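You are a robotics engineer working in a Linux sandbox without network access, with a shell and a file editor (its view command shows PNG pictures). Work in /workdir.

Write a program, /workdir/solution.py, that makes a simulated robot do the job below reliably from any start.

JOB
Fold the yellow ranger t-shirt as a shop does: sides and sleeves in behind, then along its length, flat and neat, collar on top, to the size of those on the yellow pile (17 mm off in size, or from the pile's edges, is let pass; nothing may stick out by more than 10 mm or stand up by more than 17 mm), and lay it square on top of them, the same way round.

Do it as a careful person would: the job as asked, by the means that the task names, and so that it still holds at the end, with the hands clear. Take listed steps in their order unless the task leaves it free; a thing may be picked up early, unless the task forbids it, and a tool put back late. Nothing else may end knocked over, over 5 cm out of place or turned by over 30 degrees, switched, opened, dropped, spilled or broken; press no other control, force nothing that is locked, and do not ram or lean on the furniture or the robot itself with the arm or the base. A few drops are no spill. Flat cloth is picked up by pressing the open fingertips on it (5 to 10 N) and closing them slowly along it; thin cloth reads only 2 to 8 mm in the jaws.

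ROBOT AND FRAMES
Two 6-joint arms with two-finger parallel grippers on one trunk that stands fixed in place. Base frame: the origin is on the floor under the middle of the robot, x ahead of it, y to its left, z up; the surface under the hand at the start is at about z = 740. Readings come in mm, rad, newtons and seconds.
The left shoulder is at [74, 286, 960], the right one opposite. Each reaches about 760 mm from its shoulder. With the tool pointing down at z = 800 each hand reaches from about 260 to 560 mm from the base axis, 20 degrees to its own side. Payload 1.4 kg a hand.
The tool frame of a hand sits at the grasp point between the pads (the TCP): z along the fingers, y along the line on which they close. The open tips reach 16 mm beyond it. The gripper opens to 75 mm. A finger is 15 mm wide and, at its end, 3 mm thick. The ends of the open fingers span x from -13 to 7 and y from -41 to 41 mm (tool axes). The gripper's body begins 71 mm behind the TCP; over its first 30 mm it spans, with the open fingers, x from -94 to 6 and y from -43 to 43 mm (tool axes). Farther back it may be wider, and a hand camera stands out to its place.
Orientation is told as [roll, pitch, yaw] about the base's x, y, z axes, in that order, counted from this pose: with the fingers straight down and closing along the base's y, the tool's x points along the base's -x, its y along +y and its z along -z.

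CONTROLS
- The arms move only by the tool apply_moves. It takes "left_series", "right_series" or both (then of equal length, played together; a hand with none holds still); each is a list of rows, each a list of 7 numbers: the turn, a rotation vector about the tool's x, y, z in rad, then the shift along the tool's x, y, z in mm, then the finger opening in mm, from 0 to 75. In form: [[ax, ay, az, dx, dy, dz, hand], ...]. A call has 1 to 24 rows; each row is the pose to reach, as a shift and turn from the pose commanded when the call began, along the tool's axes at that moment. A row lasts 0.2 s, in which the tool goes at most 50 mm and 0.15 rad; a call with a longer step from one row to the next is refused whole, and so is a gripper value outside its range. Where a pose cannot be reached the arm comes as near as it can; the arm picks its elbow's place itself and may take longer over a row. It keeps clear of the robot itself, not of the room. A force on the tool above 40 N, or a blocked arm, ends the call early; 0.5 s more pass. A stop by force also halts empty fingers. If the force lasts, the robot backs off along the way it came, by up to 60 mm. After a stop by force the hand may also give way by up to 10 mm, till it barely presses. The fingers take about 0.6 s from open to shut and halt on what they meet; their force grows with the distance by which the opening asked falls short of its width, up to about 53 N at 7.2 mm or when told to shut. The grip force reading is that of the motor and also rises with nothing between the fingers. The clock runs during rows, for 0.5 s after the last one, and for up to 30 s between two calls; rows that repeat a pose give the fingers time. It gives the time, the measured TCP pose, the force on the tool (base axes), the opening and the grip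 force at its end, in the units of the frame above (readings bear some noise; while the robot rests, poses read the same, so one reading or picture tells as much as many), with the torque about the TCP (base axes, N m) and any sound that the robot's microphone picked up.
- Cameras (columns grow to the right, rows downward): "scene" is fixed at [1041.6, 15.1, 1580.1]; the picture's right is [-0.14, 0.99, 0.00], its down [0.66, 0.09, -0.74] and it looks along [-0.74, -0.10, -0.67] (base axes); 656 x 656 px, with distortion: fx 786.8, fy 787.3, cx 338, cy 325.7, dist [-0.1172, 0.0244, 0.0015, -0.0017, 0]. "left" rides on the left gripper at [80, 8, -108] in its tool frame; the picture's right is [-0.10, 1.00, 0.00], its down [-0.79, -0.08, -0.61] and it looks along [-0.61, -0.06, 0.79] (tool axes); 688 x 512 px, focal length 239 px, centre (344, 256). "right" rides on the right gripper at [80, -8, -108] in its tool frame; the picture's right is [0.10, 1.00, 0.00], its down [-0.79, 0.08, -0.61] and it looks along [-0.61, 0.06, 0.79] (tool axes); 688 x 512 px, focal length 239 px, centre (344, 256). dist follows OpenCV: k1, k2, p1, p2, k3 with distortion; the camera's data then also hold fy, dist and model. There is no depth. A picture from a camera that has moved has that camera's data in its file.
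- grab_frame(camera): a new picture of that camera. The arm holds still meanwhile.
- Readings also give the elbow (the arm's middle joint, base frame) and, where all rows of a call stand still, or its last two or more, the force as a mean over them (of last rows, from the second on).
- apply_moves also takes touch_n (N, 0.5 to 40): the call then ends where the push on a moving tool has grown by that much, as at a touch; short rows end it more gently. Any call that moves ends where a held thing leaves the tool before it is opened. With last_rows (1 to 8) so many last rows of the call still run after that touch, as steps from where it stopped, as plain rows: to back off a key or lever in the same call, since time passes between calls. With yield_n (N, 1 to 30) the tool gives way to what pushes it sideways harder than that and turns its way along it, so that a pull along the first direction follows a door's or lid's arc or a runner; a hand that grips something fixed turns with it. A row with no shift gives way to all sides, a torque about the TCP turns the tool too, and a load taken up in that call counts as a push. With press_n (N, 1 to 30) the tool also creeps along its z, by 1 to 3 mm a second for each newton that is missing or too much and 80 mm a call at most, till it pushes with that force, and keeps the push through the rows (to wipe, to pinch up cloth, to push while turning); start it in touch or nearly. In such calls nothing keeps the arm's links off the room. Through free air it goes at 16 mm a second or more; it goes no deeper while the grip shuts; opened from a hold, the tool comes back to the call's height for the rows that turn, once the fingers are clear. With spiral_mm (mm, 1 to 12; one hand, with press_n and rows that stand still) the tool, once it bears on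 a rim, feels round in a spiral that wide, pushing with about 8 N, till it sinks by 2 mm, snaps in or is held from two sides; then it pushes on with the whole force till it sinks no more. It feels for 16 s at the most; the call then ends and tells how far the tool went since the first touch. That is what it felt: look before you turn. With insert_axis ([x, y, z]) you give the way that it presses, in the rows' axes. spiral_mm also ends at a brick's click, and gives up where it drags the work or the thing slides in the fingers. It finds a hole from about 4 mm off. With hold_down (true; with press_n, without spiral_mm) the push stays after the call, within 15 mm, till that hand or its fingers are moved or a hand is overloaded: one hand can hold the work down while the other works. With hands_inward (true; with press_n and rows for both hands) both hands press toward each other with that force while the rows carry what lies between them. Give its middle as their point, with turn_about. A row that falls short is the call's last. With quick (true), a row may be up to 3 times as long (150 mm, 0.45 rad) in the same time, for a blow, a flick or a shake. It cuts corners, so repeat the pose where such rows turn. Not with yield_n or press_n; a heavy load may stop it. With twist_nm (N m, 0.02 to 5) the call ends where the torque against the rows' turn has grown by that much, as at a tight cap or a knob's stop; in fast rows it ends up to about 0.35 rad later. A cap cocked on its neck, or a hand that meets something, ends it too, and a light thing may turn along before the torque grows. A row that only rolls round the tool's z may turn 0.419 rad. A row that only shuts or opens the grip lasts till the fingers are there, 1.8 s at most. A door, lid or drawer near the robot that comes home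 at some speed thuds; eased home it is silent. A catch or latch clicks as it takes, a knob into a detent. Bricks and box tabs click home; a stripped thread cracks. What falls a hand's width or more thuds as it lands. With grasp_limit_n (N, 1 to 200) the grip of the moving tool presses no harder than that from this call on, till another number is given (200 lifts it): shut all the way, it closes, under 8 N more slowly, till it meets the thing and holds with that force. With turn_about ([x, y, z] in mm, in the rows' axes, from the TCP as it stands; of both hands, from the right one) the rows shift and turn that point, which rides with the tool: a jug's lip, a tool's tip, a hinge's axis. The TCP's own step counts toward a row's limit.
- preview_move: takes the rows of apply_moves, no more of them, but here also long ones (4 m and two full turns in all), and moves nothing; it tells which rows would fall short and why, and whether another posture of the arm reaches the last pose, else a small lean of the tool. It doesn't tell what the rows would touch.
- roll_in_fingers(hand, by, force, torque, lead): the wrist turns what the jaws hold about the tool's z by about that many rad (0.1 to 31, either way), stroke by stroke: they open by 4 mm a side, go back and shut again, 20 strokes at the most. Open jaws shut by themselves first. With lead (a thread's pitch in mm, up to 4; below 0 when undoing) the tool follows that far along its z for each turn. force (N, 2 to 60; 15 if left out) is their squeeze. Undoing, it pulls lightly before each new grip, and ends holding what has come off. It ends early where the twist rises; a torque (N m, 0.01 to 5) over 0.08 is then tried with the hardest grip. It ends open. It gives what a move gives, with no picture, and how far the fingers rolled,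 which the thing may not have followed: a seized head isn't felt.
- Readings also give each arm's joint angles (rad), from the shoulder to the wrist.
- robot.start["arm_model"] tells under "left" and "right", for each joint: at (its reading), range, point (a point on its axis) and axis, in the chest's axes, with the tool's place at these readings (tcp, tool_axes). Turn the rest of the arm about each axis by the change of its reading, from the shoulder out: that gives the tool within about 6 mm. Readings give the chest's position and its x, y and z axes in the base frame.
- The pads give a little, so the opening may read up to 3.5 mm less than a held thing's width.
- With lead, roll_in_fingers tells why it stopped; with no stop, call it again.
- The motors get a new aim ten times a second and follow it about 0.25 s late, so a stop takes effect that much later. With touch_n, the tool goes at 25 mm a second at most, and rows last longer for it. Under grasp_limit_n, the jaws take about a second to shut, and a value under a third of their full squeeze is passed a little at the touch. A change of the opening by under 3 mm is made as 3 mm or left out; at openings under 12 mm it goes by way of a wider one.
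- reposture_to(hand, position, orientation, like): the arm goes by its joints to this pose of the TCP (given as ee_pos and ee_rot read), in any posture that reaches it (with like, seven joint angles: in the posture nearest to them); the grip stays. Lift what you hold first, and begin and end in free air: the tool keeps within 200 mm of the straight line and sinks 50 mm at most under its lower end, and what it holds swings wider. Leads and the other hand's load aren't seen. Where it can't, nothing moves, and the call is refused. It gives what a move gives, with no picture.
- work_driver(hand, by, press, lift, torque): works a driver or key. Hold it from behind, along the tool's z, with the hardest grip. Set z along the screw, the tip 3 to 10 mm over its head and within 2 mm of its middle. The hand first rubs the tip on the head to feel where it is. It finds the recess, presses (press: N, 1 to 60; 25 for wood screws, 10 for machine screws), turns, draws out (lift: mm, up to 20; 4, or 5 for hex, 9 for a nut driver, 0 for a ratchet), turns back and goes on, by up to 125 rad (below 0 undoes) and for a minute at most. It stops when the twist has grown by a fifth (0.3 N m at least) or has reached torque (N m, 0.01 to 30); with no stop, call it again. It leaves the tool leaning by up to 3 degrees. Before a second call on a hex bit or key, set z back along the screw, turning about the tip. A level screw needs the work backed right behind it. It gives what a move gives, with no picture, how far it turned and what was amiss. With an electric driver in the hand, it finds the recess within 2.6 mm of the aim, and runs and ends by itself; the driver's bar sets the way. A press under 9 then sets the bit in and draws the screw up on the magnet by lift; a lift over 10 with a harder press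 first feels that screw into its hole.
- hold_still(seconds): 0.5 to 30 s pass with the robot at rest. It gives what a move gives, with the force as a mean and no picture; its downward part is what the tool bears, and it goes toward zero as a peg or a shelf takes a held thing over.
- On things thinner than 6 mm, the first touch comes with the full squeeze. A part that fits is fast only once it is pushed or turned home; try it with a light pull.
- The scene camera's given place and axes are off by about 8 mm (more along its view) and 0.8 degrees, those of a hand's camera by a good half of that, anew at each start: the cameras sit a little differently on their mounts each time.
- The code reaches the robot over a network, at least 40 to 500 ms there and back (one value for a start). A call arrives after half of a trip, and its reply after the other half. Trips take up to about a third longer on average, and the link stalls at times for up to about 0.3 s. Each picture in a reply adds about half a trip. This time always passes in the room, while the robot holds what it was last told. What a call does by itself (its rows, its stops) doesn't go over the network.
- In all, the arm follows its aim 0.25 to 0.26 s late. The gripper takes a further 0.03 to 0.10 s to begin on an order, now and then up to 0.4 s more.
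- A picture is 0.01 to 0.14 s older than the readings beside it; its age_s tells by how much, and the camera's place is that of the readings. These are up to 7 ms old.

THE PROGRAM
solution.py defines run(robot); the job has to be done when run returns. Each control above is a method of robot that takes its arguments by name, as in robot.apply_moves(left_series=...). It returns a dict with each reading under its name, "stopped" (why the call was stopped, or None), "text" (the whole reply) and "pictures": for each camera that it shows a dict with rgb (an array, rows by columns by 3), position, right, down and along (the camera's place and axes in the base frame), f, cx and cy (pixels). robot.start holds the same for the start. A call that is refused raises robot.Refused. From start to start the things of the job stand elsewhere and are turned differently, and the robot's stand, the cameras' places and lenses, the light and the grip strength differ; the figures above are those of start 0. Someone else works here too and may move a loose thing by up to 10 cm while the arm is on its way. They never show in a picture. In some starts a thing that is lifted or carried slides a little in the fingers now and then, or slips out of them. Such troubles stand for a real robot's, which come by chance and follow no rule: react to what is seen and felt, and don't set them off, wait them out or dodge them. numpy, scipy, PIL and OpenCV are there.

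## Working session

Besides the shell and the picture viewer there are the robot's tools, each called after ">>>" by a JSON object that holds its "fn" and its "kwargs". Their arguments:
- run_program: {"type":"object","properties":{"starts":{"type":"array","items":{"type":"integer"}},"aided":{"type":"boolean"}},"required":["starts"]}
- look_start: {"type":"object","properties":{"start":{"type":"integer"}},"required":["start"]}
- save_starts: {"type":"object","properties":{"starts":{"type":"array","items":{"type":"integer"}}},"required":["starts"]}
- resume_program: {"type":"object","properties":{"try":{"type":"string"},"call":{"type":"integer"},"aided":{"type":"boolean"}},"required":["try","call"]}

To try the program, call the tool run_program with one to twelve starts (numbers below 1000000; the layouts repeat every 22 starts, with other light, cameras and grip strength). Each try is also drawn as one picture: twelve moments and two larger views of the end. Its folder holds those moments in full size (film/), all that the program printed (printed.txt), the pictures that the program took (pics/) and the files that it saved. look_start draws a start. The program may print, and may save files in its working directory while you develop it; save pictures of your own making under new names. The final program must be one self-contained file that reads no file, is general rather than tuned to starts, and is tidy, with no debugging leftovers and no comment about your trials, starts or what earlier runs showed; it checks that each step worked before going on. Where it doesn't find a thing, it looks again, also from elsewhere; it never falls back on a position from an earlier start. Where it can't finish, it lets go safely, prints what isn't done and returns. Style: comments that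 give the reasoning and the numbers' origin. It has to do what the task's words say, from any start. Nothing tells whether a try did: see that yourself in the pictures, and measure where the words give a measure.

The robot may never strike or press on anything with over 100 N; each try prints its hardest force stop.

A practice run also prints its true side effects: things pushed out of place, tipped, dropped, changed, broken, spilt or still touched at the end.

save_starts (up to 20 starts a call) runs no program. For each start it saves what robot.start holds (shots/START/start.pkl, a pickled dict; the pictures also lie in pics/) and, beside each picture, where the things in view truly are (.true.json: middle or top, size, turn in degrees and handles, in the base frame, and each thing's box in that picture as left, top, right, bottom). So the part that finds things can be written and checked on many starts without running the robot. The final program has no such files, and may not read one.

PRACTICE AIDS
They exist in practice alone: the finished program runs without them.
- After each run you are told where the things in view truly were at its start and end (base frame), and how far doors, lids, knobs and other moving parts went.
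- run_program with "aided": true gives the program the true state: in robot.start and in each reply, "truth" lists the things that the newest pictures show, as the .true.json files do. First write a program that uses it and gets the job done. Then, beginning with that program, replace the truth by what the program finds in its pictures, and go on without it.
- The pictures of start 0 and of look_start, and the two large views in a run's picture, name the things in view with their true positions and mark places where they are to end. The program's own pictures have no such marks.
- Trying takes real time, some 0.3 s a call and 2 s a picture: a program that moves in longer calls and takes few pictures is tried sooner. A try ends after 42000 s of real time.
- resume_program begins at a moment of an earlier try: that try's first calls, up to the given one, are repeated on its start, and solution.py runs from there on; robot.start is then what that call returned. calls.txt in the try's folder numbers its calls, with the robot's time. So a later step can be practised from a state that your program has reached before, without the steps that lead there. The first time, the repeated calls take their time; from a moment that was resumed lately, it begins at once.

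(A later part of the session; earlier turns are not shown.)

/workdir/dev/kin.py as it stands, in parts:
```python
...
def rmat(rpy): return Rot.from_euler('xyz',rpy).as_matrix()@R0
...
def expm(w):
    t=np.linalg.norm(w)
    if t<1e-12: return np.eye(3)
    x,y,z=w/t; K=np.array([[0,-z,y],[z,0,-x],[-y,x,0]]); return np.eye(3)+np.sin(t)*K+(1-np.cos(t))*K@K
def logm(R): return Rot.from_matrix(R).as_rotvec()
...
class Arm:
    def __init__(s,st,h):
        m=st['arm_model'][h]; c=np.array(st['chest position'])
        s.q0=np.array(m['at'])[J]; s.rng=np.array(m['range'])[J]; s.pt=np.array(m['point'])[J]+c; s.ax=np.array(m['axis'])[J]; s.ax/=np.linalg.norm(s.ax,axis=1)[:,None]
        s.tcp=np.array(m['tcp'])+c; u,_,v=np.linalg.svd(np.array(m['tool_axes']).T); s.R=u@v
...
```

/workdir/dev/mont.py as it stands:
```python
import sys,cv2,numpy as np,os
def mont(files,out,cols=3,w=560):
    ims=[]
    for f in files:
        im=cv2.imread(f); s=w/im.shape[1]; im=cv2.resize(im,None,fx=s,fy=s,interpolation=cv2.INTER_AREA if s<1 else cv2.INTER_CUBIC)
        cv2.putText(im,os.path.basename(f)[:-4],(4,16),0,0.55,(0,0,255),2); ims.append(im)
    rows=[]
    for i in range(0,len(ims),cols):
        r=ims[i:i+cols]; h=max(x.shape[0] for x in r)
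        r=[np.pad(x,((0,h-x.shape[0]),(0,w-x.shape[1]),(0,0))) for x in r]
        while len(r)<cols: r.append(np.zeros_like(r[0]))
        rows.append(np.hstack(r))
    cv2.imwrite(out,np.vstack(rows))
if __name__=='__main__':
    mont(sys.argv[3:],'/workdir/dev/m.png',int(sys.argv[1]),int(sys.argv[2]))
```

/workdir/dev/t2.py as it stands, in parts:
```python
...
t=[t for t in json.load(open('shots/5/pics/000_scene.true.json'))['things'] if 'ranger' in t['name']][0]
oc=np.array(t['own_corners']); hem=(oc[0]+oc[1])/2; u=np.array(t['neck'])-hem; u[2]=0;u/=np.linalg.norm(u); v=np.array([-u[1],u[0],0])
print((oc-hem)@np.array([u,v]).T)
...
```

>>> {"fn": "run_program", "kwargs": {"starts": [5,8,13,19], "aided": true}}

```text
start 5: the program ran to its end; ended at 130 s after 114 calls; force stops 0; side effects: none; picture: runs/005_start5/film.png
truly, at the start (base frame, mm): yellow ranger t-shirt middle [450.0, -26.0, 742.0], its own corners (two of the hem, then the upper outer ends) [[257.0, 183.0, 742.0], [190.0, -143.0, 742.0], [512.0, -297.0, 743.0], [613.0, 198.0, 743.0]], the middle of its top edge [649.0, -67.0, 742.0], 100% lying open; folded yellow t-shirt middle [331.0, -508.0, 792.0], turned -75.0 degrees; folded yellow t-shirt middle [342.0, -505.0, 771.0], turned -74.0 degrees; folded yellow t-shirt middle [335.0, -499.0, 750.0], turned -77.0 degrees
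truly, at the end (base frame, mm): yellow ranger t-shirt middle [450.0, -26.0, 742.0], its own corners (two of the hem, then the upper outer ends) [[257.0, 183.0, 742.0], [190.0, -143.0, 742.0], [512.0, -297.0, 743.0], [613.0, 198.0, 743.0]], the middle of its top edge [649.0, -67.0, 742.0], 100% lying open; folded yellow t-shirt middle [331.0, -508.0, 792.0], turned -75.0 degrees; folded yellow t-shirt middle [342.0, -505.0, 771.0], turned -74.0 degrees; folded yellow t-shirt middle [335.0, -499.0, 750.0], turned -77.0 degrees
left 5.5 [-0.7 -2.5 -4.9] [0.  0.9 0. ] wall 4
left 9.7 [0.2 1.2 2.1] [-0.1 -0.7  0. ] wall 9
left 14.1 [-4.7 -1.4 -1.1] [-0.1  0.9 -0. ] wall 12
left 18.6 [ 1.4 -4.3 -1.2] [-0.7  0.3 -0.3] wall 16
left 23.3 [ 0.6  0.2 -3. ] [ 1.   0.7 -0.3] wall 20
left 27.7 [ 1.3 -2.1  3.5] [-0.8 -0.2  0.4] wall 24
left 32.1 [-2.9 -1.1  3.5] [-0.1  0.   0. ] wall 28
left 36.2 [-3.1 -0.2  3.2] [0.2 0.2 0.4] wall 32
left 40.8 [ 1.  -2.3 -2.3] [-0.4  0.2 -0.3] wall 36
left 45.5 [-1.4 -2.4  1.1] [-0.4 -0.5  0.1] wall 39
left 50.3 [ 1.3 -0.5  4.3] [-0.8 -0.3 -0.2] wall 43
left 55.0 [-0.4 -1.  -2.7] [0.4 0.9 0.2] wall 47
left 59.4 [ 3.2 -2.6  1.3] [-0.6 -1.3 -0.2] wall 50
left 64.3 [0.5 2.4 0.2] [ 0.1 -0.7 -0.3] wall 54
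right 70.5 [-0.3  1.7  0.5] [ 0.8 -0.3  0.4] wall 59
right 74.8 [ 1.6 -2.7  0.8] [ 0.1 -0.7 -0. ] wall 63
right 79.3 [-5.   1.2 -0.9] [0.3 0.7 0.1] wall 67
right 83.7 [ 3.   5.6 -1.6] [0.7 0.2 0.1] wall 71
right 88.6 [-0.2  0.  -3.6] [-0.9  0.7  0.4] wall 75
right 92.9 [0.5 1.2 3.3] [ 0.6 -0.  -0.4] wall 79
right 97.3 [-1.5  2.3  3.9] [ 0.1 -0.3 -0.3] wall 82
right 101.5 [-1.8  0.7  4.1] [-0.1  0.  -0.3] wall 86
right 106.2 [ 0.8  0.6 -3.4] [-0.   0.6  0.4] wall 90
right 110.8 [-0.1  1.8  2.7] [ 0.5 -0.8 -0.3] wall 94
right 115.6 [ 2.1 -0.   4.7] [ 0.8 -0.7  0.1] wall 98
right 120.3 [-0.9 -0.4 -2.5] [-0.6  0.9 -0.2] wall 103
right 124.7 [ 0.7  2.7 -0.4] [ 0.6 -0.6  0.1] wall 106
right 129.4 [ 1.1 -2.5  0.5] [-0.1 -1.   0.3] wall 111
dict_keys(['stopped', 'text', 'taken', 'truth', 'pictures']) 1798757609.8626125

start 8: the program ran to its end; ended at 123 s after 114 calls; force stops 0; side effects: none; picture: runs/005_start8/film.png
truly, at the start (base frame, mm): yellow ranger t-shirt middle [492.0, 52.0, 742.0], its own corners (two of the hem, then the upper outer ends) [[241.0, 187.0, 742.0], [284.0, -144.0, 742.0], [639.0, -184.0, 743.0], [573.0, 317.0, 743.0]], the middle of its top edge [693.0, 78.0, 742.0], 100% lying open; folded yellow t-shirt middle [352.0, -470.0, 792.0], turned -85.0 degrees; folded yellow t-shirt middle [364.0, -466.0, 771.0], turned -84.0 degrees; folded yellow t-shirt middle [358.0, -464.0, 750.0], turned -86.0 degrees
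truly, at the end (base frame, mm): yellow ranger t-shirt middle [492.0, 52.0, 742.0], its own corners (two of the hem, then the upper outer ends) [[241.0, 187.0, 742.0], [284.0, -144.0, 742.0], [639.0, -184.0, 743.0], [573.0, 317.0, 743.0]], the middle of its top edge [693.0, 78.0, 742.0], 100% lying open; folded yellow t-shirt middle [352.0, -470.0, 792.0], turned -85.0 degrees; folded yellow t-shirt middle [364.0, -466.0, 771.0], turned -84.0 degrees; folded yellow t-shirt middle [358.0, -464.0, 750.0], turned -86.0 degrees
left 5.4 [ 0.4 -0.3 -5.4] [0.8 0.5 0.1] wall 4
left 9.4 [0.2 2.3 2.2] [-0.1 -0.8  0. ] wall 8
left 13.8 [-4.6 -0.9  1.9] [-0.4  0.5  0.1] wall 11
left 18.1 [ 1.7 -3.6 -2.4] [-0.4  0.4 -0.1] wall 15
left 22.7 [ 0.2  0.  -3.2] [ 0.6  0.6 -0.2] wall 19
left 27.1 [ 1.2 -1.8  5. ] [-0.9 -0.2  0.4] wall 22
left 31.3 [ 0.  -0.5  3.9] [-0.3 -0.4  0.5] wall 26
left 35.2 [-3.6  1.   2.3] [0.2 0.4 0.4] wall 30
left 39.6 [-0.5 -0.7 -2.8] [-0.1  0.8 -0.2] wall 33
left 44.0 [-0.9 -1.2  2. ] [-0.4 -0.7  0.4] wall 37
left 48.6 [ 1.5 -0.3  4.9] [-0.9 -0.6 -0.3] wall 41
left 53.0 [-0.6 -0.4 -2. ] [0.3 0.6 0.1] wall 45
left 57.2 [ 0.7 -2.7 -1.1] [-0.6 -0.6 -0.1] wall 48
left 61.6 [0.1 1.8 0.6] [ 0.2 -0.7 -0.2] wall 52
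right 67.6 [-0.5  1.3  0.3] [ 0.8 -0.3  0.1] wall 58
right 71.7 [-0.2 -3.3  2.2] [-0.2 -1.1 -0.1] wall 62
right 75.8 [-2.6  2.3  2.1] [0.6 0.1 0.2] wall 65
right 80.1 [ 2.6  4.9 -2.1] [0.5 0.3 0.2] wall 69
right 84.4 [ 0.   0.3 -3.8] [-1.2  0.6  0.7] wall 73
right 88.5 [0.2 1.4 3.8] [ 0.9  0.1 -0.7] wall 77
right 92.7 [-1.3  2.7  3.4] [ 0.5 -0.5 -0.4] wall 81
right 96.8 [-4.4  0.3  3.3] [-0.2  0.5 -0.2] wall 84
right 101.1 [-1.   0.2 -3. ] [0.1 1.1 0.1] wall 88
right 105.5 [-0.6  3.2  1.8] [ 0.5 -0.6 -0. ] wall 92
right 110.1 [1.9 0.5 4.6] [ 0.8 -0.5  0.1] wall 96
right 114.6 [-1.7  0.2 -1.9] [-0.3  1.  -0. ] wall 99
right 118.7 [ 0.5  2.8 -0.3] [ 0.8 -0.5  0.1] wall 103
right 123.1 [ 0.9 -3.1  0.5] [ 0.1 -0.8  0.2] wall 107
dict_keys(['stopped', 'text', 'taken', 'truth', 'pictures']) 1798757605.8053806

start 13: the program ran to its end; ended at 138 s after 114 calls; force stops 0; side effects: none; picture: runs/005_start13/film.png
truly, at the start (base frame, mm): yellow ranger t-shirt middle [496.0, 13.0, 742.0], its own corners (two of the hem, then the upper outer ends) [[237.0, 132.0, 742.0], [301.0, -195.0, 742.0], [657.0, -213.0, 743.0], [560.0, 283.0, 743.0]], the middle of its top edge [695.0, 52.0, 742.0], 100% lying open; folded yellow t-shirt middle [450.0, -385.0, 792.0], turned -91.0 degrees; folded yellow t-shirt middle [461.0, -387.0, 771.0], turned -90.0 degrees; folded yellow t-shirt middle [454.0, -383.0, 750.0], turned -93.0 degrees
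truly, at the end (base frame, mm): yellow ranger t-shirt middle [496.0, 13.0, 742.0], its own corners (two of the hem, then the upper outer ends) [[237.0, 132.0, 742.0], [301.0, -195.0, 742.0], [657.0, -213.0, 743.0], [560.0, 283.0, 743.0]], the middle of its top edge [695.0, 52.0, 742.0], 100% lying open; folded yellow t-shirt middle [450.0, -385.0, 792.0], turned -91.0 degrees; folded yellow t-shirt middle [461.0, -387.0, 771.0], turned -90.0 degrees; folded yellow t-shirt middle [454.0, -383.0, 750.0], turned -93.0 degrees
left 6.1 [ 4.9 -1.6 -1.8] [-0.2 -0.7 -0.4] wall 5
left 10.9 [0.6 2.5 3.3] [-0.  -1.   0.3] wall 9
left 15.5 [-4.8 -1.3  1.9] [-0.6  0.1 -0.2] wall 13
left 20.2 [ 1.6 -4.4 -1. ] [-0.5  0.  -0.1] wall 17
left 25.2 [ 0.1  0.1 -3.2] [ 0.8  0.5 -0.5] wall 21
left 30.0 [ 0.9 -1.5  4.2] [-0.7 -0.2  0.6] wall 25
left 34.7 [-1.1 -1.3  3.9] [-0.2 -0.3  0.4] wall 29
left 39.2 [-3.7  0.3  2.8] [0.2 0.4 0.3] wall 33
left 44.1 [-0.6  0.2 -2.9] [ 0.   0.8 -0.2] wall 37
left 49.0 [-0.8 -2.2  2. ] [-0.4 -0.8  0.2] wall 41
left 54.2 [1.8 0.4 4.6] [-0.8 -0.7 -0. ] wall 45
left 59.2 [-1.1 -0.5 -2. ] [0.4 1.4 0.3] wall 48
left 63.9 [ 2.3 -2.4 -0.2] [-0.5 -0.6  0.2] wall 52
left 68.8 [ 1.   1.8 -0.6] [ 0.1 -0.6 -0.3] wall 56
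right 75.3 [ 0.8 -0.8  0.1] [ 0.2 -0.7  0.3] wall 61
right 79.8 [ 2.2 -1.7 -0.4] [-0.4 -0.4 -0.2] wall 64
right 84.5 [-4.   0.8 -1.2] [0.  0.8 0.1] wall 68
right 89.3 [ 3.2  3.3 -1.5] [ 0.4  0.1 -0.1] wall 72
right 94.4 [ 1.  -0.8 -3.3] [-0.9  0.7  0.4] wall 76
right 99.1 [0.7 1.9 3.8] [ 0.6 -0.3 -0.3] wall 80
right 103.7 [-1.4  0.2  3.2] [ 0.2 -0.3 -0.4] wall 83
right 108.2 [-3.7 -1.2  3. ] [-0.1  0.3 -0.4] wall 88
right 113.0 [ 0.8  0.6 -2.5] [ 0.2  0.5 -0. ] wall 92
right 118.0 [-0.8  1.4  1.7] [ 0.6 -0.4 -0.3] wall 96
right 123.1 [0.1 0.5 4.8] [ 0.7 -0.4  0.2] wall 100
right 128.0 [ 0.   0.6 -2.5] [-0.1  0.9 -0.3] wall 104
right 132.7 [ 1.4  2.  -0.3] [ 0.6 -0.6 -0.2] wall 108
right 137.6 [ 0.  -1.9  0.3] [-0.3 -0.5  0.2] wall 112
dict_keys(['stopped', 'text', 'taken', 'truth', 'pictures']) 1798757613.177388

start 19: the program ran to its end; ended at 105 s after 114 calls; force stops 0; side effects: none; picture: runs/005_start19/film.png
truly, at the start (base frame, mm): yellow ranger t-shirt middle [541.0, -52.0, 742.0], its own corners (two of the hem, then the upper outer ends) [[324.0, 134.0, 742.0], [296.0, -198.0, 742.0], [634.0, -313.0, 743.0], [676.0, 190.0, 743.0]], the middle of its top edge [743.0, -69.0, 742.0], 100% lying open; folded yellow t-shirt middle [500.0, -491.0, 792.0], turned -122.0 degrees; folded yellow t-shirt middle [505.0, -494.0, 771.0], turned -121.0 degrees; folded yellow t-shirt middle [503.0, -487.0, 750.0], turned -123.0 degrees
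truly, at the end (base frame, mm): yellow ranger t-shirt middle [541.0, -52.0, 742.0], its own corners (two of the hem, then the upper outer ends) [[324.0, 134.0, 742.0], [296.0, -198.0, 742.0], [634.0, -313.0, 743.0], [676.0, 190.0, 743.0]], the middle of its top edge [743.0, -69.0, 742.0], 100% lying open; folded yellow t-shirt middle [500.0, -491.0, 792.0], turned -122.0 degrees
left 4.7 [ 0.3 -1.5 -6.4] [0.1 0.6 0.3] wall 3
left 8.1 [-0.6  3.2  6.2] [-0.  -1.2  0.3] wall 7
left 11.5 [-2.2 -2.6  0.4] [-0.5 -0.1 -0.5] wall 10
left 15.1 [ 1.2 -3.6 -2.2] [-0.5  0.6  0.1] wall 14
left 18.9 [ 0.6 -0.1 -3.5] [ 0.8  0.5 -0.7] wall 18
left 22.5 [ 1.  -3.1  4.3] [-1.  -0.1  0.7] wall 21
left 26.0 [-1.9 -1.2  2.4] [-0.1 -0.4  0.3] wall 24
left 29.3 [-1.   0.2  4. ] [ 0.3 -0.3  0.3] wall 27
left 33.0 [-2.1 -0.5 -2. ] [ 0.2  1.3 -0.3] wall 31
left 36.8 [-0.9 -2.2  1.4] [-0.4 -0.6  0.2] wall 34
left 40.8 [ 0.9 -0.7  4.4] [-0.8 -0.5 -0.2] wall 38
left 44.6 [-1.9 -0.9 -2. ] [0.2 1.5 0. ] wall 42
left 48.1 [ 1.5 -2.7  3.1] [-0.7 -0.8 -0.1] wall 44
left 51.9 [0.5 1.9 0.2] [-0.  -0.8 -0.3] wall 48
right 57.0 [-0.5  1.6  0.5] [ 1.1 -0.3  0.3] wall 52
right 60.5 [ 0.9 -2.9  1.4] [-0.1 -0.8 -0.1] wall 55
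right 64.0 [-3.9  1.3  1.9] [0.4 0.4 0.1] wall 58
right 67.6 [ 2.   5.  -0.9] [ 0.6 -0.  -0. ] wall 62
right 71.4 [-0.3 -0.1 -3.3] [-0.9  0.5  0.5] wall 65
right 74.9 [0.2 2.  4.5] [ 0.9  0.2 -0.5] wall 69
right 78.5 [-2.9  1.4  3.6] [ 0.3  0.1 -0.1] wall 71
right 81.8 [-4.8 -0.6  3.2] [-0.2  0.7 -0.3] wall 75
right 85.4 [ 0.8  1.7 -2.8] [ 0.4  0.5 -0. ] wall 78
right 89.4 [-0.9  3.   1.9] [ 0.5 -0.7 -0.3] wall 81
right 93.3 [ 1.1 -0.2  4.5] [ 0.7 -0.1  0.2] wall 85
right 97.2 [-0.8  0.8 -2.6] [-0.2  1.1 -0.1] wall 88
right 100.7 [1.6 2.4 0. ] [ 0.4 -0.7  0.1] wall 91
right 104.5 [ 1.2 -1.9  0.5] [-0.1 -0.6  0.1] wall 95
dict_keys(['stopped', 'text', 'taken', 'truth', 'pictures']) 1798757596.4966903
```

```bash
cd /workdir; ls runs; for d in runs/00[5-9]*; do tail -n 2 $d/printed.txt | cut -c1-300; done
```

```text
002_start1
004_start5
005_start13
005_start19
005_start5
005_start8
right 137.6 [ 0.  -1.9  0.3] [-0.3 -0.5  0.2] wall 112
dict_keys(['stopped', 'text', 'taken', 'truth', 'pictures']) 1798757613.177388
right 104.5 [ 1.2 -1.9  0.5] [-0.1 -0.6  0.1] wall 95
dict_keys(['stopped', 'text', 'taken', 'truth', 'pictures']) 1798757596.4966903
right 129.4 [ 1.1 -2.5  0.5] [-0.1 -1.   0.3] wall 111
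dict_keys(['stopped', 'text', 'taken', 'truth', 'pictures']) 1798757609.8626125
right 123.1 [ 0.9 -3.1  0.5] [ 0.1 -0.8  0.2] wall 107
dict_keys(['stopped', 'text', 'taken', 'truth', 'pictures']) 1798757605.8053806
```

```bash
cd /workdir; ls runs/005_start5 ; cd runs/005_start8/pics; python3 /workdir/dev/mont.py 5 344 $(ls *_right.png | tail -n 14) $(ls *_left.png | tail -n 6)
```

```text
calls.txt
film
film.png
log.pkl
pics
printed.txt
solution.py
```

View /workdir/dev/m.png

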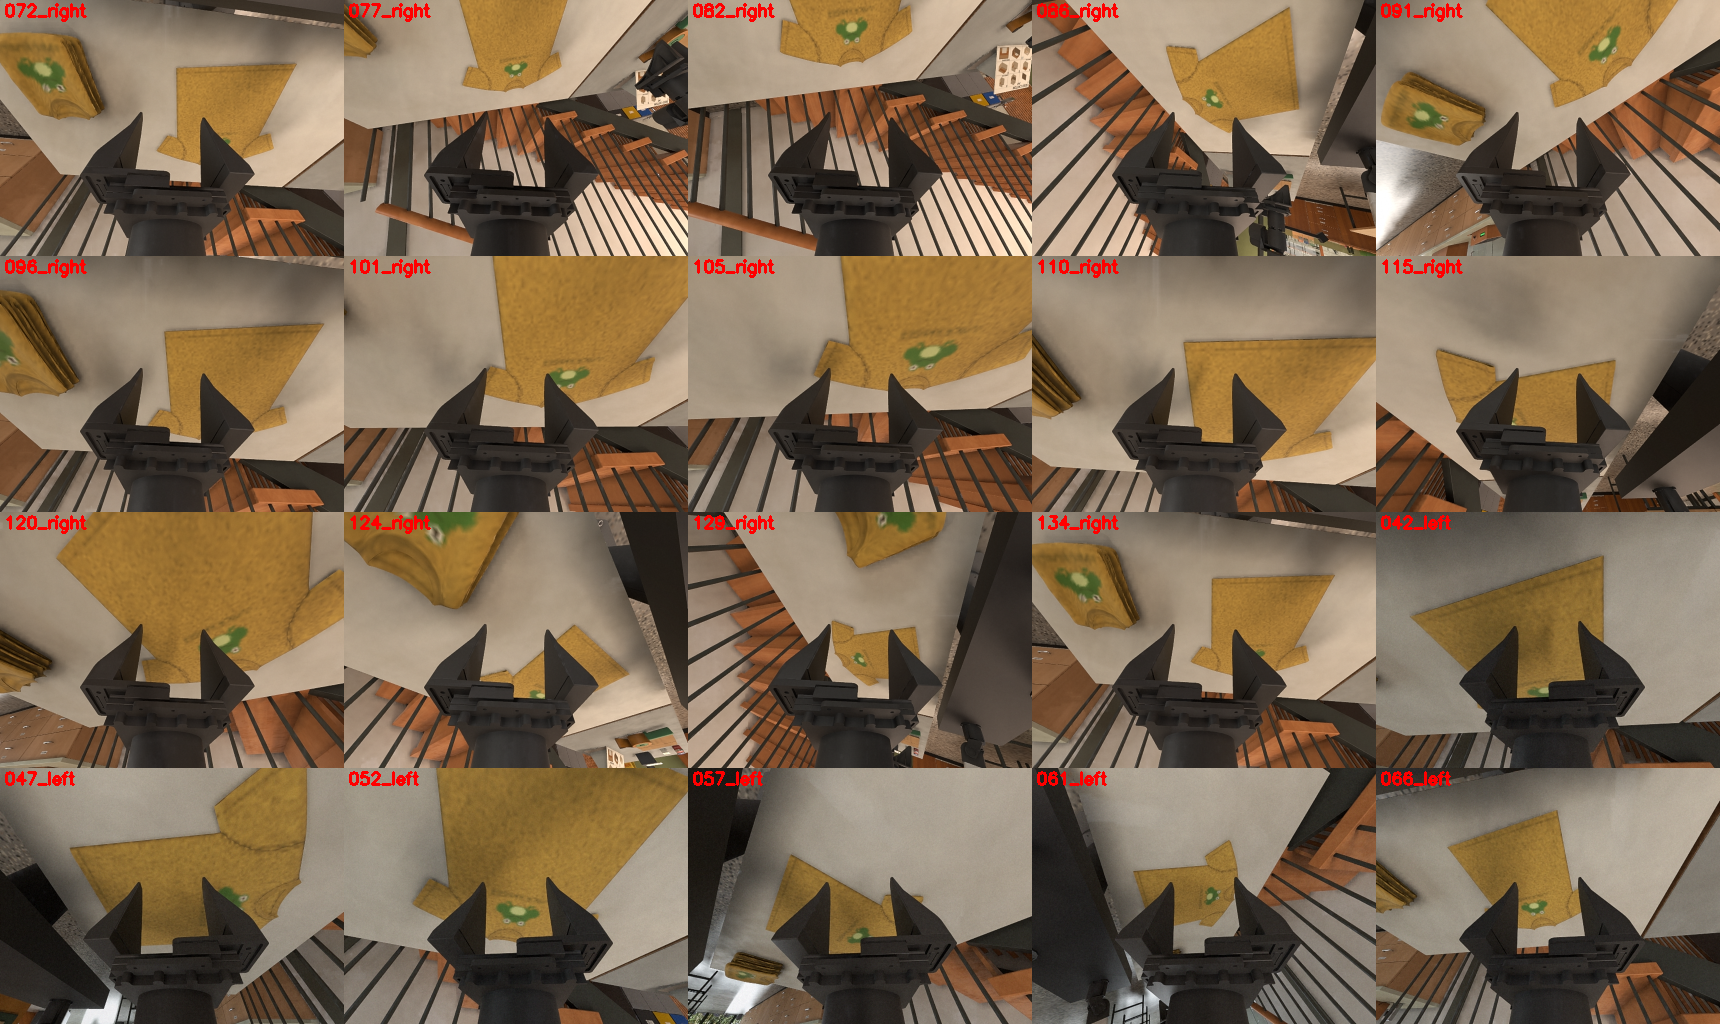

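```bash
cd /workdir; cat > dev/vis.py <<'E'
import numpy as np, cv2
from scipy import ndimage as ndi
from scipy.spatial import cKDTree
from kin import *
HALF=np.array([(0,0),(0,166.4),(265,165.5),(247,201),(346,254),(408,140),(438,63),(449,53),(441,42),(436,22),(434,0)],float)
OUT=np.vstack([HALF[1:],(HALF[1:-1]*[1,-1])[::-1]])
def densify(poly,step=1.0):
    P=[];N=[]
    for a,b in zip(poly,np.roll(poly,-1,0)):
        L=np.linalg.norm(b-a); n=max(1,int(L/step)); t=(np.arange(n)+.5)/n; d=(b-a)/L
        P.append(a+t[:,None]*(b-a)); N.append(np.tile([-d[1],d[0]],(n,1)))
    return np.vstack(P),np.vstack(N)
def masks(rgb):
    im=cv2.GaussianBlur(rgb.astype(np.float32),(0,0),0.8)+2
    r,g,b=im[...,0],im[...,1],im[...,2]
    sat=1-b/g; hue=g/r
    cloth=(sat>0.38)&(hue>0.66)&(g>30)
    return im,sat,cloth
def edges(rgb):
    im,sat,cloth=masks(rgb)
    cloth=cv2.morphologyEx(cloth.astype(np.uint8),cv2.MORPH_OPEN,np.ones((3,3),np.uint8))
    cs,_=cv2.findContours(cloth,cv2.RETR_EXTERNAL,cv2.CHAIN_APPROX_NONE)
    out=[];nn=[]
    ch=im[...,1]-im[...,2]
    for c in cs:
        if cv2.contourArea(c)<300: continue
        c=c[:,0].astype(float); s=ndi.gaussian_filter1d(c,2,axis=0,mode='wrap'); t=np.roll(s,-2,0)-np.roll(s,2,0); t/=np.linalg.norm(t,axis=1)[:,None]+1e-9
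        n=np.c_[-t[:,1],t[:,0]]
        k=np.arange(-4,4.1,.5); q=s[:,None]+k[None,:,None]*n[:,None]
        ok=((q>1)&(q<np.array(rgb.shape[1::-1])-2)).all((1,2))
        f=lambda a:ndi.map_coordinates(a,[q[...,1],q[...,0]],order=1,mode='nearest')
        C=f(ch); G=f(im[...,1]); S=f(sat)
        ci,co=C[:,:3].mean(1),C[:,-3:].mean(1)
        ok&=(G[:,-1]>0.8*G[:,0])&(S[:,-1]<0.3)&(ci-co>15)
        frac=np.clip((C-co[:,None])/(ci-co+1e-6)[:,None],0,1)
        off=-4.25+frac.sum(1)*.5
        out.append((s+off[:,None]*n)[ok]); nn.append(n[ok])
    return (np.vstack(out),np.vstack(nn)) if out else (np.zeros((0,2)),np.zeros((0,2)))
def cam(p): return np.array(p['position']),np.array([p['right'],p['down'],p['along']]).T
def rays(p,uv): return np.c_[(uv[:,0]-p['cx'])/p['f'],(uv[:,1]-p['cy'])/p['f'],np.ones(len(uv))]
def toplane(c,R,ry,z):
    d=ry@R.T; return c+d*((z-c[2])/np.minimum(d[:,2],-1e-3))[:,None]
E
cat > dev/t3.py <<'E'
import sys; sys.path.insert(0,'dev')
from vis import *
from scipy.optimize import least_squares
np.set_printoptions(precision=1,suppress=True,linewidth=170)
TP,TN=densify(OUT); tree=cKDTree(TP)
res=[]
for s in (5,8,13,19):
    log=pickle.load(open(f'runs/005_start{s}/log.pkl','rb'))
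    t=[t for t in log[0]['truth'] if 'ranger' in t['name']][0]
    oc=np.array(t['own_corners'])[:,:2]; hem=(oc[0]+oc[1])/2; u=(oc[2]+oc[3])/2-hem; u/=np.linalg.norm(u); B=np.array([u,[-u[1],u[0]]])
    for r in log[1:]:
        h=r['hand']; p=r['pictures'][h]; uv,n=edges(p['rgb']); c,R=cam(p); ry=rays(p,uv); ry2=rays(p,uv+n)
        tcp=np.array(r[h+'_ee_pos'])
        def loc(x,ry):
            E=expm(x[3:]/300); return (toplane(tcp+x[:3]+E@(c-tcp),E@R,ry,743)[:,:2]-hem)@B.T
        x=np.zeros(6)
        for gate in (50,35,25,15,10,6,4,3,3):
            L=loc(x,ry); d,i=tree.query(L); dn=loc(x,ry2)-L; ppm=np.abs((dn*TN[i]).sum(1))
            ok=(d<gate+ppm)&((dn*TN[i]).sum(1)>0.3*np.linalg.norm(dn,axis=1))&(ppm<6)
            f=lambda x:np.r_[((loc(x,ry[ok])-TP[i[ok]])*TN[i[ok]]).sum(1)/(ppm[ok]+.5),x*0.03]
            sol=least_squares(f,x,loss='soft_l1',f_scale=0.5); x=sol.x
        sd=np.sqrt(np.diag(np.linalg.inv(sol.jac.T@sol.jac)))*1.5
        res.append(dict(s=s,h=h,x=x,q=np.array(r[h+'_joint angles'])[J],tcp=tcp,R=rmat(r[h+'_ee_rot']),uv=uv[ok],L=loc(x,ry[ok]),sd=sd,info=sol.jac.T@sol.jac,hem=hem,B=B,c=c,Rc=R,ry=ry[ok],i=i[ok],ppm=ppm[ok]))
        if s in(5,8): print(s,h[0],tcp.round(),ok.sum(),'dp',x[:3],'dr',np.degrees(x[3:]/300),'rms %.2f'%np.sqrt(np.mean(sol.fun**2)),'sd',sd[:3])
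pickle.dump(res,open('dev/cal.pkl','wb'))
im=np.full((1000,1100,3),255,np.uint8)
for r in res:
    L=r['L'][r['ppm']<1.6]
    im[np.clip(940-2*L[:,0],0,999).astype(int),np.clip(550-2*L[:,1],0,1099).astype(int)]=0
cv2.polylines(im,[np.c_[550-2*OUT[:,1],940-2*OUT[:,0]].astype(np.int32)],True,(0,0,255))
cv2.imwrite('dev/m.png',im)
E
python3 dev/t3.py
```

```text
5 l [299. 148. 995.] 839 dp [ 3.2  2.4 -5. ] dr [-0.3 -1.  -0.4] rms 0.34 sd [0.5 0.7 0.8]
5 l [ 300.  101. 1152.] 485 dp [17.7  1.8 -3.2] dr [-0.  -0.1 -0.5] rms 0.64 sd [3.9 2.1 1.8]
5 l [ 415.   59. 1149.] 388 dp [ 21.1  35.4 -30.8] dr [-4.  -1.4 -3.3] rms 0.50 sd [5.1 9.3 6. ]
5 l [ 401.  146. 1079.] 728 dp [ 6.6 -4.8 -0.8] dr [-0.5 -0.8 -0.5] rms 0.43 sd [1.2 0.9 0.7]
5 l [ 401.  150. 1047.] 505 dp [ -0.3   9.9 -21.2] dr [-1.  -2.3 -1.1] rms 0.44 sd [3.5 2.  5.1]
5 l [301. 118. 904.] 1031 dp [ 3.6  4.8 -5.8] dr [-0.2 -0.9 -0. ] rms 0.33 sd [0.3 0.4 0.4]
5 l [447.  99. 884.] 707 dp [18.3  0.8 -6.7] dr [ 0.2  1.  -0.2] rms 0.66 sd [1.1 0.5 0.7]
5 l [517. 100. 853.] 694 dp [  6.6   4.1 -11.8] dr [-0.9 -2.5 -1.7] rms 0.65 sd [0.8 0.3 1.1]
5 l [301.  98. 828.] 935 dp [ 3.3  4.  -5.5] dr [ 0.2 -0.9 -0.1] rms 0.26 sd [0.2 0.4 0.4]
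5 l [419. 178. 851.] 787 dp [ 7.4 -7.4 -8.1] dr [-0.9 -1.2 -1. ] rms 0.84 sd [1.  0.3 0.3]
5 l [421.  -0. 854.] 779 dp [ 2.7  7.6 -9.4] dr [-0.1 -0.8 -0.4] rms 0.36 sd [0.5 0.5 0.1]
5 l [350. 299. 897.] 481 dp [ 6.4  1.4 -7.7] dr [-0.9 -1.3 -0.4] rms 0.43 sd [0.8 0.4 1.1]
5 l [ 353.  327. 1051.] 486 dp [-1.1 -6.1 -4.9] dr [-0.5 -2.7 -0.6] rms 0.51 sd [2.9 1.4 2. ]
5 l [ 300.  152. 1000.] 854 dp [ 4.1  4.8 -4.9] dr [-0.2 -1.  -0.1] rms 0.34 sd [0.5 0.7 0.8]
5 r [ 300. -148. 1000.] 744 dp [ 3.   4.6 -5.8] dr [ 0.5 -0.3 -0.1] rms 0.30 sd [0.9 0.8 1. ]
5 r [ 302. -103. 1151.] 516 dp [10.5 -1.3 -3. ] dr [0.6 0.3 0.9] rms 0.64 sd [2.9 2.4 1.1]
5 r [ 415.  -59. 1149.] 465 dp [ 3.4 25.6 -8.2] dr [-1.9 -0.4 -0.7] rms 0.53 sd [4.1 8.1 2. ]
5 r [ 403. -144. 1078.] 590 dp [-1.1  8.8 -7.3] dr [0.4 0.2 0.5] rms 0.27 sd [1.9 2.2 0.7]
5 r [ 400. -150. 1046.] 561 dp [  7.   -5.7 -18.9] dr [ 0.9 -1.5  0.8] rms 0.64 sd [2.6 1.3 2.2]
5 r [ 300. -119.  903.] 891 dp [ 3.6  3.5 -5.8] dr [ 0.1  0.  -0.3] rms 0.23 sd [0.6 0.6 0.9]
5 r [448. -98. 884.] 755 dp [ 7.4  2.9 -7.1] dr [0.8 0.3 1. ] rms 0.71 sd [0.8 0.5 0.3]
5 r [518. -99. 854.] 710 dp [13.2 11.1 -7.8] dr [-0.8  0.9 -0.9] rms 0.40 sd [2.1 1.3 1. ]
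5 r [301. -99. 827.] 826 dp [ 4.2  2.8 -6.2] dr [-0.1  0.  -0.2] rms 0.11 sd [0.6 1.  1.5]
5 r [ 420. -178.  853.] 954 dp [-2.1  4.9 -9.4] dr [ 1.  -0.1  0.5] rms 0.79 sd [0.5 0.2 0.3]
5 r [422.  -0. 855.] 771 dp [17.3 -0.6 -9.3] dr [-0.5  1.1 -0.6] rms 0.59 sd [0.9 0.4 0.2]
5 r [ 349. -300.  898.] 646 dp [ 0.5  6.8 -8.1] dr [ 0.9 -0.5  0.1] rms 0.43 sd [0.8 0.4 0.6]
5 r [ 351. -327. 1050.] 508 dp [-1.4  7.1 -8. ] dr [ 0.9 -0.6  0.8] rms 0.46 sd [2.2 1.4 1.1]
5 r [ 301. -152. 1000.] 763 dp [ 3.6  3.6 -5.8] dr [ 0.3 -0.3 -0.2] rms 0.33 sd [0.9 0.7 1. ]
8 l [300. 150. 995.] 627 dp [0.9 3.2 3.3] dr [-0.3 -0.  -2.4] rms 0.20 sd [0.8 1.4 1.4]
8 l [ 300.  102. 1152.] 531 dp [18.  13.5  0.9] dr [ 0.5  0.6 -2.6] rms 0.54 sd [3.1 2.4 1.1]
8 l [ 415.   59. 1152.] 463 dp [ 14.5 -10.6  -6.8] dr [ 2.5  0.4 -1.6] rms 0.43 sd [4.1 5.4 1.8]
8 l [ 402.  146. 1078.] 621 dp [-0.2 -0.7  2.8] dr [ 0.8  0.3 -2.5] rms 0.29 sd [1.5 1.3 0.7]
8 l [ 400.  150. 1047.] 566 dp [16.6  5.   4.4] dr [ 0.4  2.2 -2.2] rms 0.49 sd [2.4 1.5 1.4]
8 l [301. 118. 905.] 597 dp [2.3 1.8 5.6] dr [ 0.4  0.2 -2.2] rms 0.13 sd [0.5 3.7 3.4]
8 l [450. 100. 884.] 736 dp [7.5 5.6 1.1] dr [-0.2  0.7 -3. ] rms 0.63 sd [1.  0.6 0.4]
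8 l [516. 101. 852.] 805 dp [ 4.7  5.6 -0.3] dr [-0.1  0.4 -4. ] rms 0.77 sd [0.7 0.4 0.2]
8 l [300.  99. 827.] 666 dp [3.6 4.5 2.4] dr [ 0.1  0.3 -2.2] rms 0.11 sd [0.4 4.9 4.7]
8 l [419. 179. 852.] 955 dp [ 5.9 -2.   0.4] dr [-0.6  0.7 -2.8] rms 0.75 sd [0.5 0.2 0.2]
8 l [422.  -0. 855.] 674 dp [4.9 5.8 0. ] dr [ 0.5  0.3 -1.9] rms 0.51 sd [0.6 0.6 0.2]
8 l [349. 300. 898.] 372 dp [ 2.  -0.   0.5] dr [-1.2 -0.1 -2.3] rms 0.26 sd [2.  0.6 1.3]
8 l [ 351.  327. 1049.] 476 dp [ 1.  -3.   3.8] dr [ 0.1  0.4 -3.1] rms 0.54 sd [2.3 1.3 1.2]
8 l [ 300.  152. 1001.] 626 dp [1.1 4.6 3.6] dr [-0.3 -0.1 -2.2] rms 0.19 sd [0.9 1.3 1.5]
8 r [ 300. -149. 1000.] 705 dp [-2.3 -3.6  9.2] dr [-1.3  1.4  0. ] rms 0.32 sd [0.6 0.8 1. ]
8 r [ 300. -103. 1152.] 505 dp [ 4.5 -7.3  1.7] dr [-1.7  2.   0.1] rms 0.51 sd [4.3 1.8 1.5]
8 r [ 417.  -58. 1152.] 462 dp [ -7.5 -13.2 -19.6] dr [-0.5  0.1  1. ] rms 0.72 sd [2.8 2.7 2.4]
8 r [ 403. -145. 1078.] 747 dp [-3.4 -8.1  2.5] dr [-1.3  1.6  0.3] rms 0.38 sd [1.2 0.8 1. ]
8 r [ 400. -150. 1046.] 498 dp [ -2.9  -3.2 -12.4] dr [-0.5  0.5  0.8] rms 0.44 sd [3.1 1.4 4.8]
8 r [ 300. -119.  904.] 820 dp [-2.3 -4.6  9.1] dr [-1.8  1.4 -0.1] rms 0.34 sd [0.4 0.6 0.8]
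8 r [449. -97. 883.] 674 dp [-6.9 -2.9  5.7] dr [-1.6  1.5  0.2] rms 0.42 sd [1.3 0.3 0.6]
8 r [ 516. -100.  853.] 658 dp [  1.   -3.3 -11.1] dr [-0.6 -0.3  0.5] rms 0.66 sd [0.9 0.2 1.2]
8 r [ 299. -100.  827.] 851 dp [-2.9 -4.   9.9] dr [-2.4  1.2 -0.2] rms 0.21 sd [0.5 0.7 1.1]
8 r [ 419. -177.  852.] 584 dp [ 1.2 -2.9  5.7] dr [-1.7  0.7  1. ] rms 0.74 sd [1.3 0.8 0.5]
8 r [422.   0. 855.] 771 dp [ 0.5 -3.9  4.4] dr [-1.8  1.3  0.2] rms 0.46 sd [0.4 0.5 0.2]
8 r [ 348. -300.  898.] 324 dp [-4.4 -4.9  8.2] dr [-0.4  1.   0.3] rms 0.53 sd [1.7 1.7 4.5]
8 r [ 350. -327. 1050.] 355 dp [-6.2 -3.6  3.1] dr [-0.4  1.   0.5] rms 0.49 sd [3.1 1.9 3. ]
8 r [ 301. -153. 1000.] 714 dp [-2.  -4.4  9.2] dr [-1.6  1.3 -0. ] rms 0.32 sd [0.6 0.8 1. ]
```

View /workdir/dev/m.png

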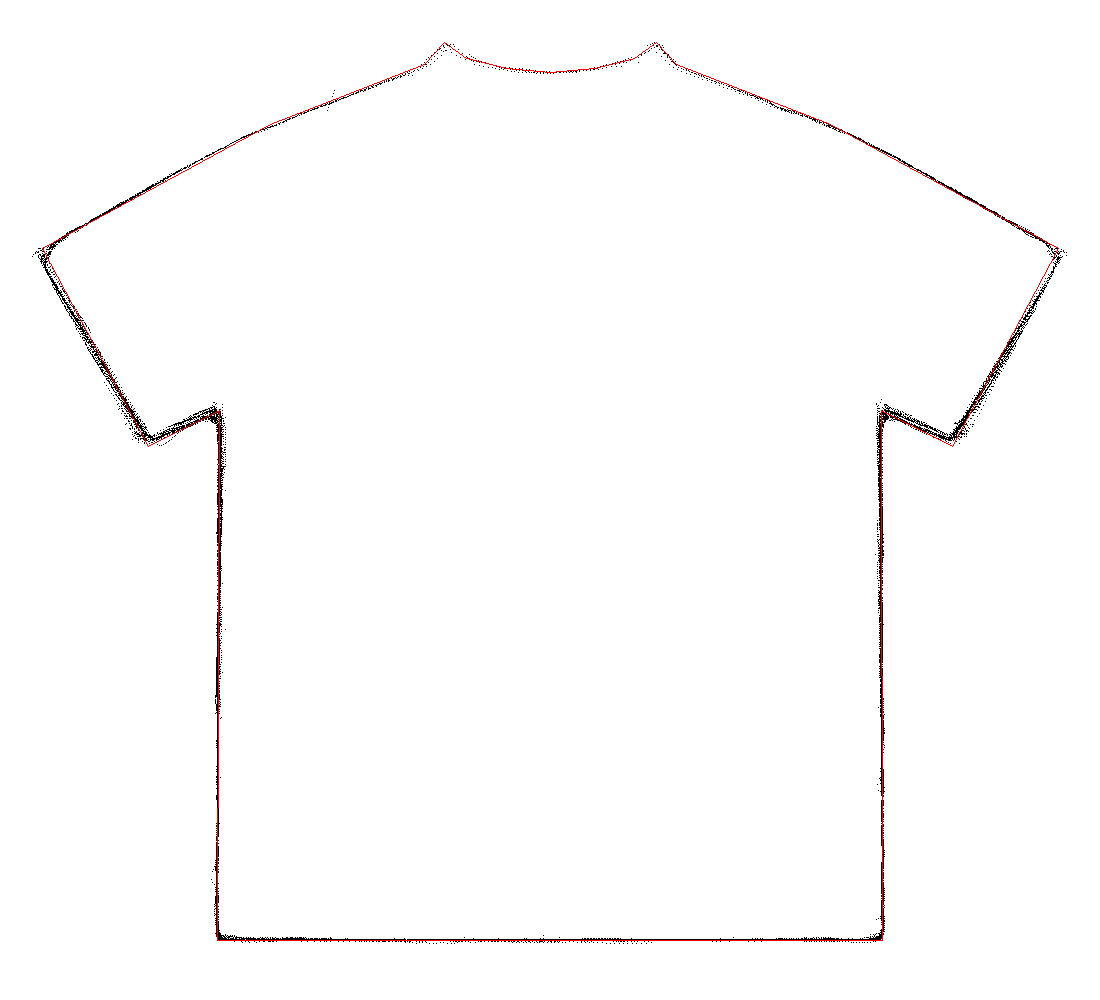

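```bash
cd /workdir; cat > dev/t4.py <<'E'
import sys; sys.path.insert(0,'dev')
from vis import *
from scipy.optimize import least_squares
np.set_printoptions(precision=1,suppress=True,linewidth=170)
res=pickle.load(open('dev/cal.pkl','rb'))
half=np.array([(0,0),(0,166.4),(265,165.5),(249,200),(343,255.5),(400,156),(437,63),(448,53),(441,42),(436,22),(434,0)],float)
def full(half): return np.vstack([half[1:],(half[1:-1]*[1,-1])[::-1]])
G={}
for r in res: G.setdefault((r['s'],r['h']),[]).append(r)
arms={k:Arm(pickle.load(open(f'shots/{k[0]}/start.pkl','rb')),k[1]) for k in G}
for k,g in G.items():
    for r in g:
        p,R,r['J'],P=arms[k].fk(r['q'],True); r['ry']=r['ry'][::3]; r['ppm']=r['ppm'][::3]
        r['fkerr']=np.r_[p-r['tcp'],np.degrees(logm(R@r['R'].T))]
        rad=lambda a,b:np.hypot(*(P[a]-P[0])[:2])-np.hypot(*(P[b]-P[0])[:2])
        r['tau']=np.array([0,(0.7*rad(2,1)+1.5*rad(3,1)+0.8*rad(5,1))/1000,(1.5*rad(3,2)+0.8*rad(5,2))/1000,0.8*rad(5,3)/1000,0,0])
print('fk err',np.std([r['fkerr'] for r in res],0),np.mean([r['fkerr'] for r in res],0))
def loc(r,x):
    dq=np.radians(x[:6]+r['tau']*np.r_[0,x[12:15],0,0]); d=r['J']@dq; E=expm(d[3:]); c=r['tcp']+d[:3]+E@(r['c']-r['tcp']+r['R']@x[6:9]); R=E@r['Rc']@expm(np.radians(x[9:12]))
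    return (toplane(c,R,r['ry'],743)[:,:2]-r['hem'])@r['B'].T
X={k:np.zeros(16) for k in G}
sd=np.r_[[1.5]*6,[4]*3,[.6]*3,[1.5]*3,1]
for it in range(4):
    TP,TN=densify(full(half)); tree=cKDTree(TP)
    for k,g in G.items():
        I=[tree.query(loc(r,X[k]) if it else r['L'][::3])[1] for r in g]
        f=lambda x:np.concatenate([(((loc(r,x)-TP[i])*TN[i]).sum(1)-x[15]*r['ppm'])/(r['ppm']+.7) for r,i in zip(g,I)]+[x/sd*2])
        sol=least_squares(f,X[k],loss='soft_l1',f_scale=.5); X[k]=sol.x
        if it==3:
            print(k,'dq',sol.x[:6],'cam',sol.x[6:9],sol.x[9:12],'sag',sol.x[12:15],sol.x[15:],'rms %.2f'%np.sqrt(np.mean(sol.fun**2)))
            print('    per view mm',np.array([np.sqrt(np.mean(((loc(r,sol.x)-TP[i])*TN[i]).sum(1)**2)) for r,i in zip(g,I)]))
            print('    tcp err',[(r['J']@np.radians(sol.x[:6]+r['tau']*np.r_[0,sol.x[12:15],0,0]))[:3].round() for r in g[7:11]])
    L=np.vstack([loc(r,X[k]) for k,g in G.items() for r in g]); W=np.concatenate([1/(r['ppm']+.7) for k,g in G.items() for r in g]); L[:,1]=abs(L[:,1])
    off=np.concatenate([X[k][15]*r['ppm'] for k,g in G.items() for r in g])
    def f(v):
        hf=half.copy(); hf[2:-1]=v.reshape(-1,2); a=hf[seg]; d=hf[seg+1]-a; d/=np.linalg.norm(d,axis=1)[:,None]
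        return np.r_[((L-a)[:,1]*d[:,0]-(L-a)[:,0]*d[:,1]-off)*W,(v-half[2:-1].ravel())*.3]
    a=half[:-1];d=np.diff(half,axis=0); t=np.clip(((L[:,None]-a)*d).sum(2)/(d*d).sum(1),0,1); seg=np.linalg.norm(L[:,None]-a-t[...,None]*d,axis=2).argmin(1)
    half[2:-1]=least_squares(f,half[2:-1].ravel(),loss='soft_l1',f_scale=.5).x.reshape(-1,2)
print(half.tolist() and half.round(1).tolist())
E
time python3 dev/t4.py
```

```text
fk err [0.3 0.2 0.3 0.  0.1 0.1] [ 0.  0.  0. -0. -0. -0.]
(5, 'left') dq [ 0.1 -0.6  0.6 -0.7 -0.3 -0.2] cam [-3.6  6.4  7.3] [-0.6  0.2  0. ] sag [ 0.5 -0.3  6.2] [-0.4] rms 0.66
    per view mm [2.2 2.8 1.2 0.9 1.7 1.  0.9 1.1 1.5 1.3 1.8 2.1 3.1 1.2]
    tcp err [array([-1., -1., -1.]), array([-1., -1., -1.]), array([ 0., -2., -1.]), array([-0., -2., -2.])]
(5, 'right') dq [-0.3 -0.7  0.7  0.  -0.5  0.1] cam [-4.5  2.5  8. ] [-0.4  0.1 -0. ] sag [ 0.5 -0.6  7.6] [-0.] rms 0.74
    per view mm [1.6 2.3 2.6 2.  1.9 0.9 1.3 1.4 1.3 2.2 1.5 1.3 3.2 1.1]
    tcp err [array([-2., -2., -1.]), array([-1., -1.,  0.]), array([-2., -1., -0.]), array([-1., -1., -0.])]
(8, 'left') dq [-0.1  0.1 -0.8  1.6 -0.2 -2.2] cam [-1.6  4.6  0.8] [-0.5 -0.5 -0.1] sag [ 0.4 -0.8  5.9] [0.3] rms 0.66
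    per view mm [0.9 1.9 1.6 1.6 2.2 1.  0.9 1.4 1.7 1.8 1.2 1.1 2.6 0.9]
    tcp err [array([-1.,  2.,  1.]), array([0., 1., 3.]), array([2., 0., 2.]), array([-2.,  2.,  2.])]
(8, 'right') dq [ 0.2  2.4 -1.3  1.8  0.9  0.2] cam [  2.   -1.5 -11.2] [-0.   0.1  0.1] sag [-0.6 -0.5  3.8] [-0.2] rms 0.86
    per view mm [2.4 3.  2.  1.4 2.6 1.2 1.7 1.1 1.5 1.7 2.5 3.9 5.3 1.5]
    tcp err [array([-2., -2., -8.]), array([-1., -2., -4.]), array([-1., -2., -5.]), array([-2., -3., -7.])]
(13, 'left') dq [ 0.7  1.6 -1.   1.   2.   0.8] cam [-9.2 -3.  -1.7] [-0.1  0.2  0.1] sag [-0.5 -0.   4.3] [-0.1] rms 0.64
    per view mm [0.9 3.2 1.1 1.  2.5 0.8 1.3 1.4 1.1 1.4 1.5 1.9 2.9 1.6]
    tcp err [array([-1., -0., -5.]), array([ 1.,  2., -3.]), array([-0.,  1., -2.]), array([-1.,  1., -5.])]
(13, 'right') dq [ 0.6  0.3 -0.7  0.6  1.9  2.1] cam [ 3.9  1.2 -7.5] [-0.8  0.1  0.1] sag [0.1 0.4 9.9] [-0.6] rms 0.55
    per view mm [2.1 3.7 1.7 1.4 1.1 1.4 1.1 1.  0.9 1.4 1.6 2.  2.3 1.8]
    tcp err [array([-2.,  1., -2.]), array([ 1., -0., -1.]), array([-1., -1.,  1.]), array([-0.,  0., -2.])]
(19, 'left') dq [-0.2  5.5 -5.3  7.2  2.2  3.6] cam [  9.9  -0.4 -12.5] [ 0.1 -0.8  1.5] sag [-1.6  0.1  7.7] [-0.7] rms 1.37
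    per view mm [2.4 nan 5.8 2.9 5.4 2.8 3.1 2.9 3.2 3.2 2.8 7.2 6.5 2.8]
    tcp err [array([ -7.,   9., -10.]), array([-0.,  7., -1.]), array([-7., 10., -1.]), array([-5., 11., -6.])]
(19, 'right') dq [-0.3 -2.4  2.1 -0.9 -0.3  5.3] cam [ 0.3 -0.7  6.2] [-0.5  0.2  0.2] sag [ 1.1 -0.9  9. ] [-0.7] rms 0.74
    per view mm [1.9 3.2 2.4 2.4 2.2 1.6 1.8 1.9 1.2 1.8 2.  2.2 5.1 2.1]
    tcp err [array([-3.,  2.,  3.]), array([-2.,  2.,  2.]), array([-7., -1.,  2.]), array([2., 2., 2.])]
[[0.0, 0.0], [0.0, 166.4], [262.6, 166.0], [247.4, 204.6], [339.4, 263.1], [396.9, 162.6], [435.8, 65.0], [447.1, 53.7], [439.6, 43.4], [433.0, 15.6], [434.0, 0.0]]
numpy/_core/fromnumeric.py:3860: RuntimeWarning: Mean of empty slice.
  return _methods._mean(a, axis=axis, dtype=dtype,
numpy/_core/_methods.py:144: RuntimeWarning: invalid value encountered in scalar divide
  ret = ret.dtype.type(ret / rcount)

real	0m5.212s
user	0m10.041s
sys	0m0.115s
```

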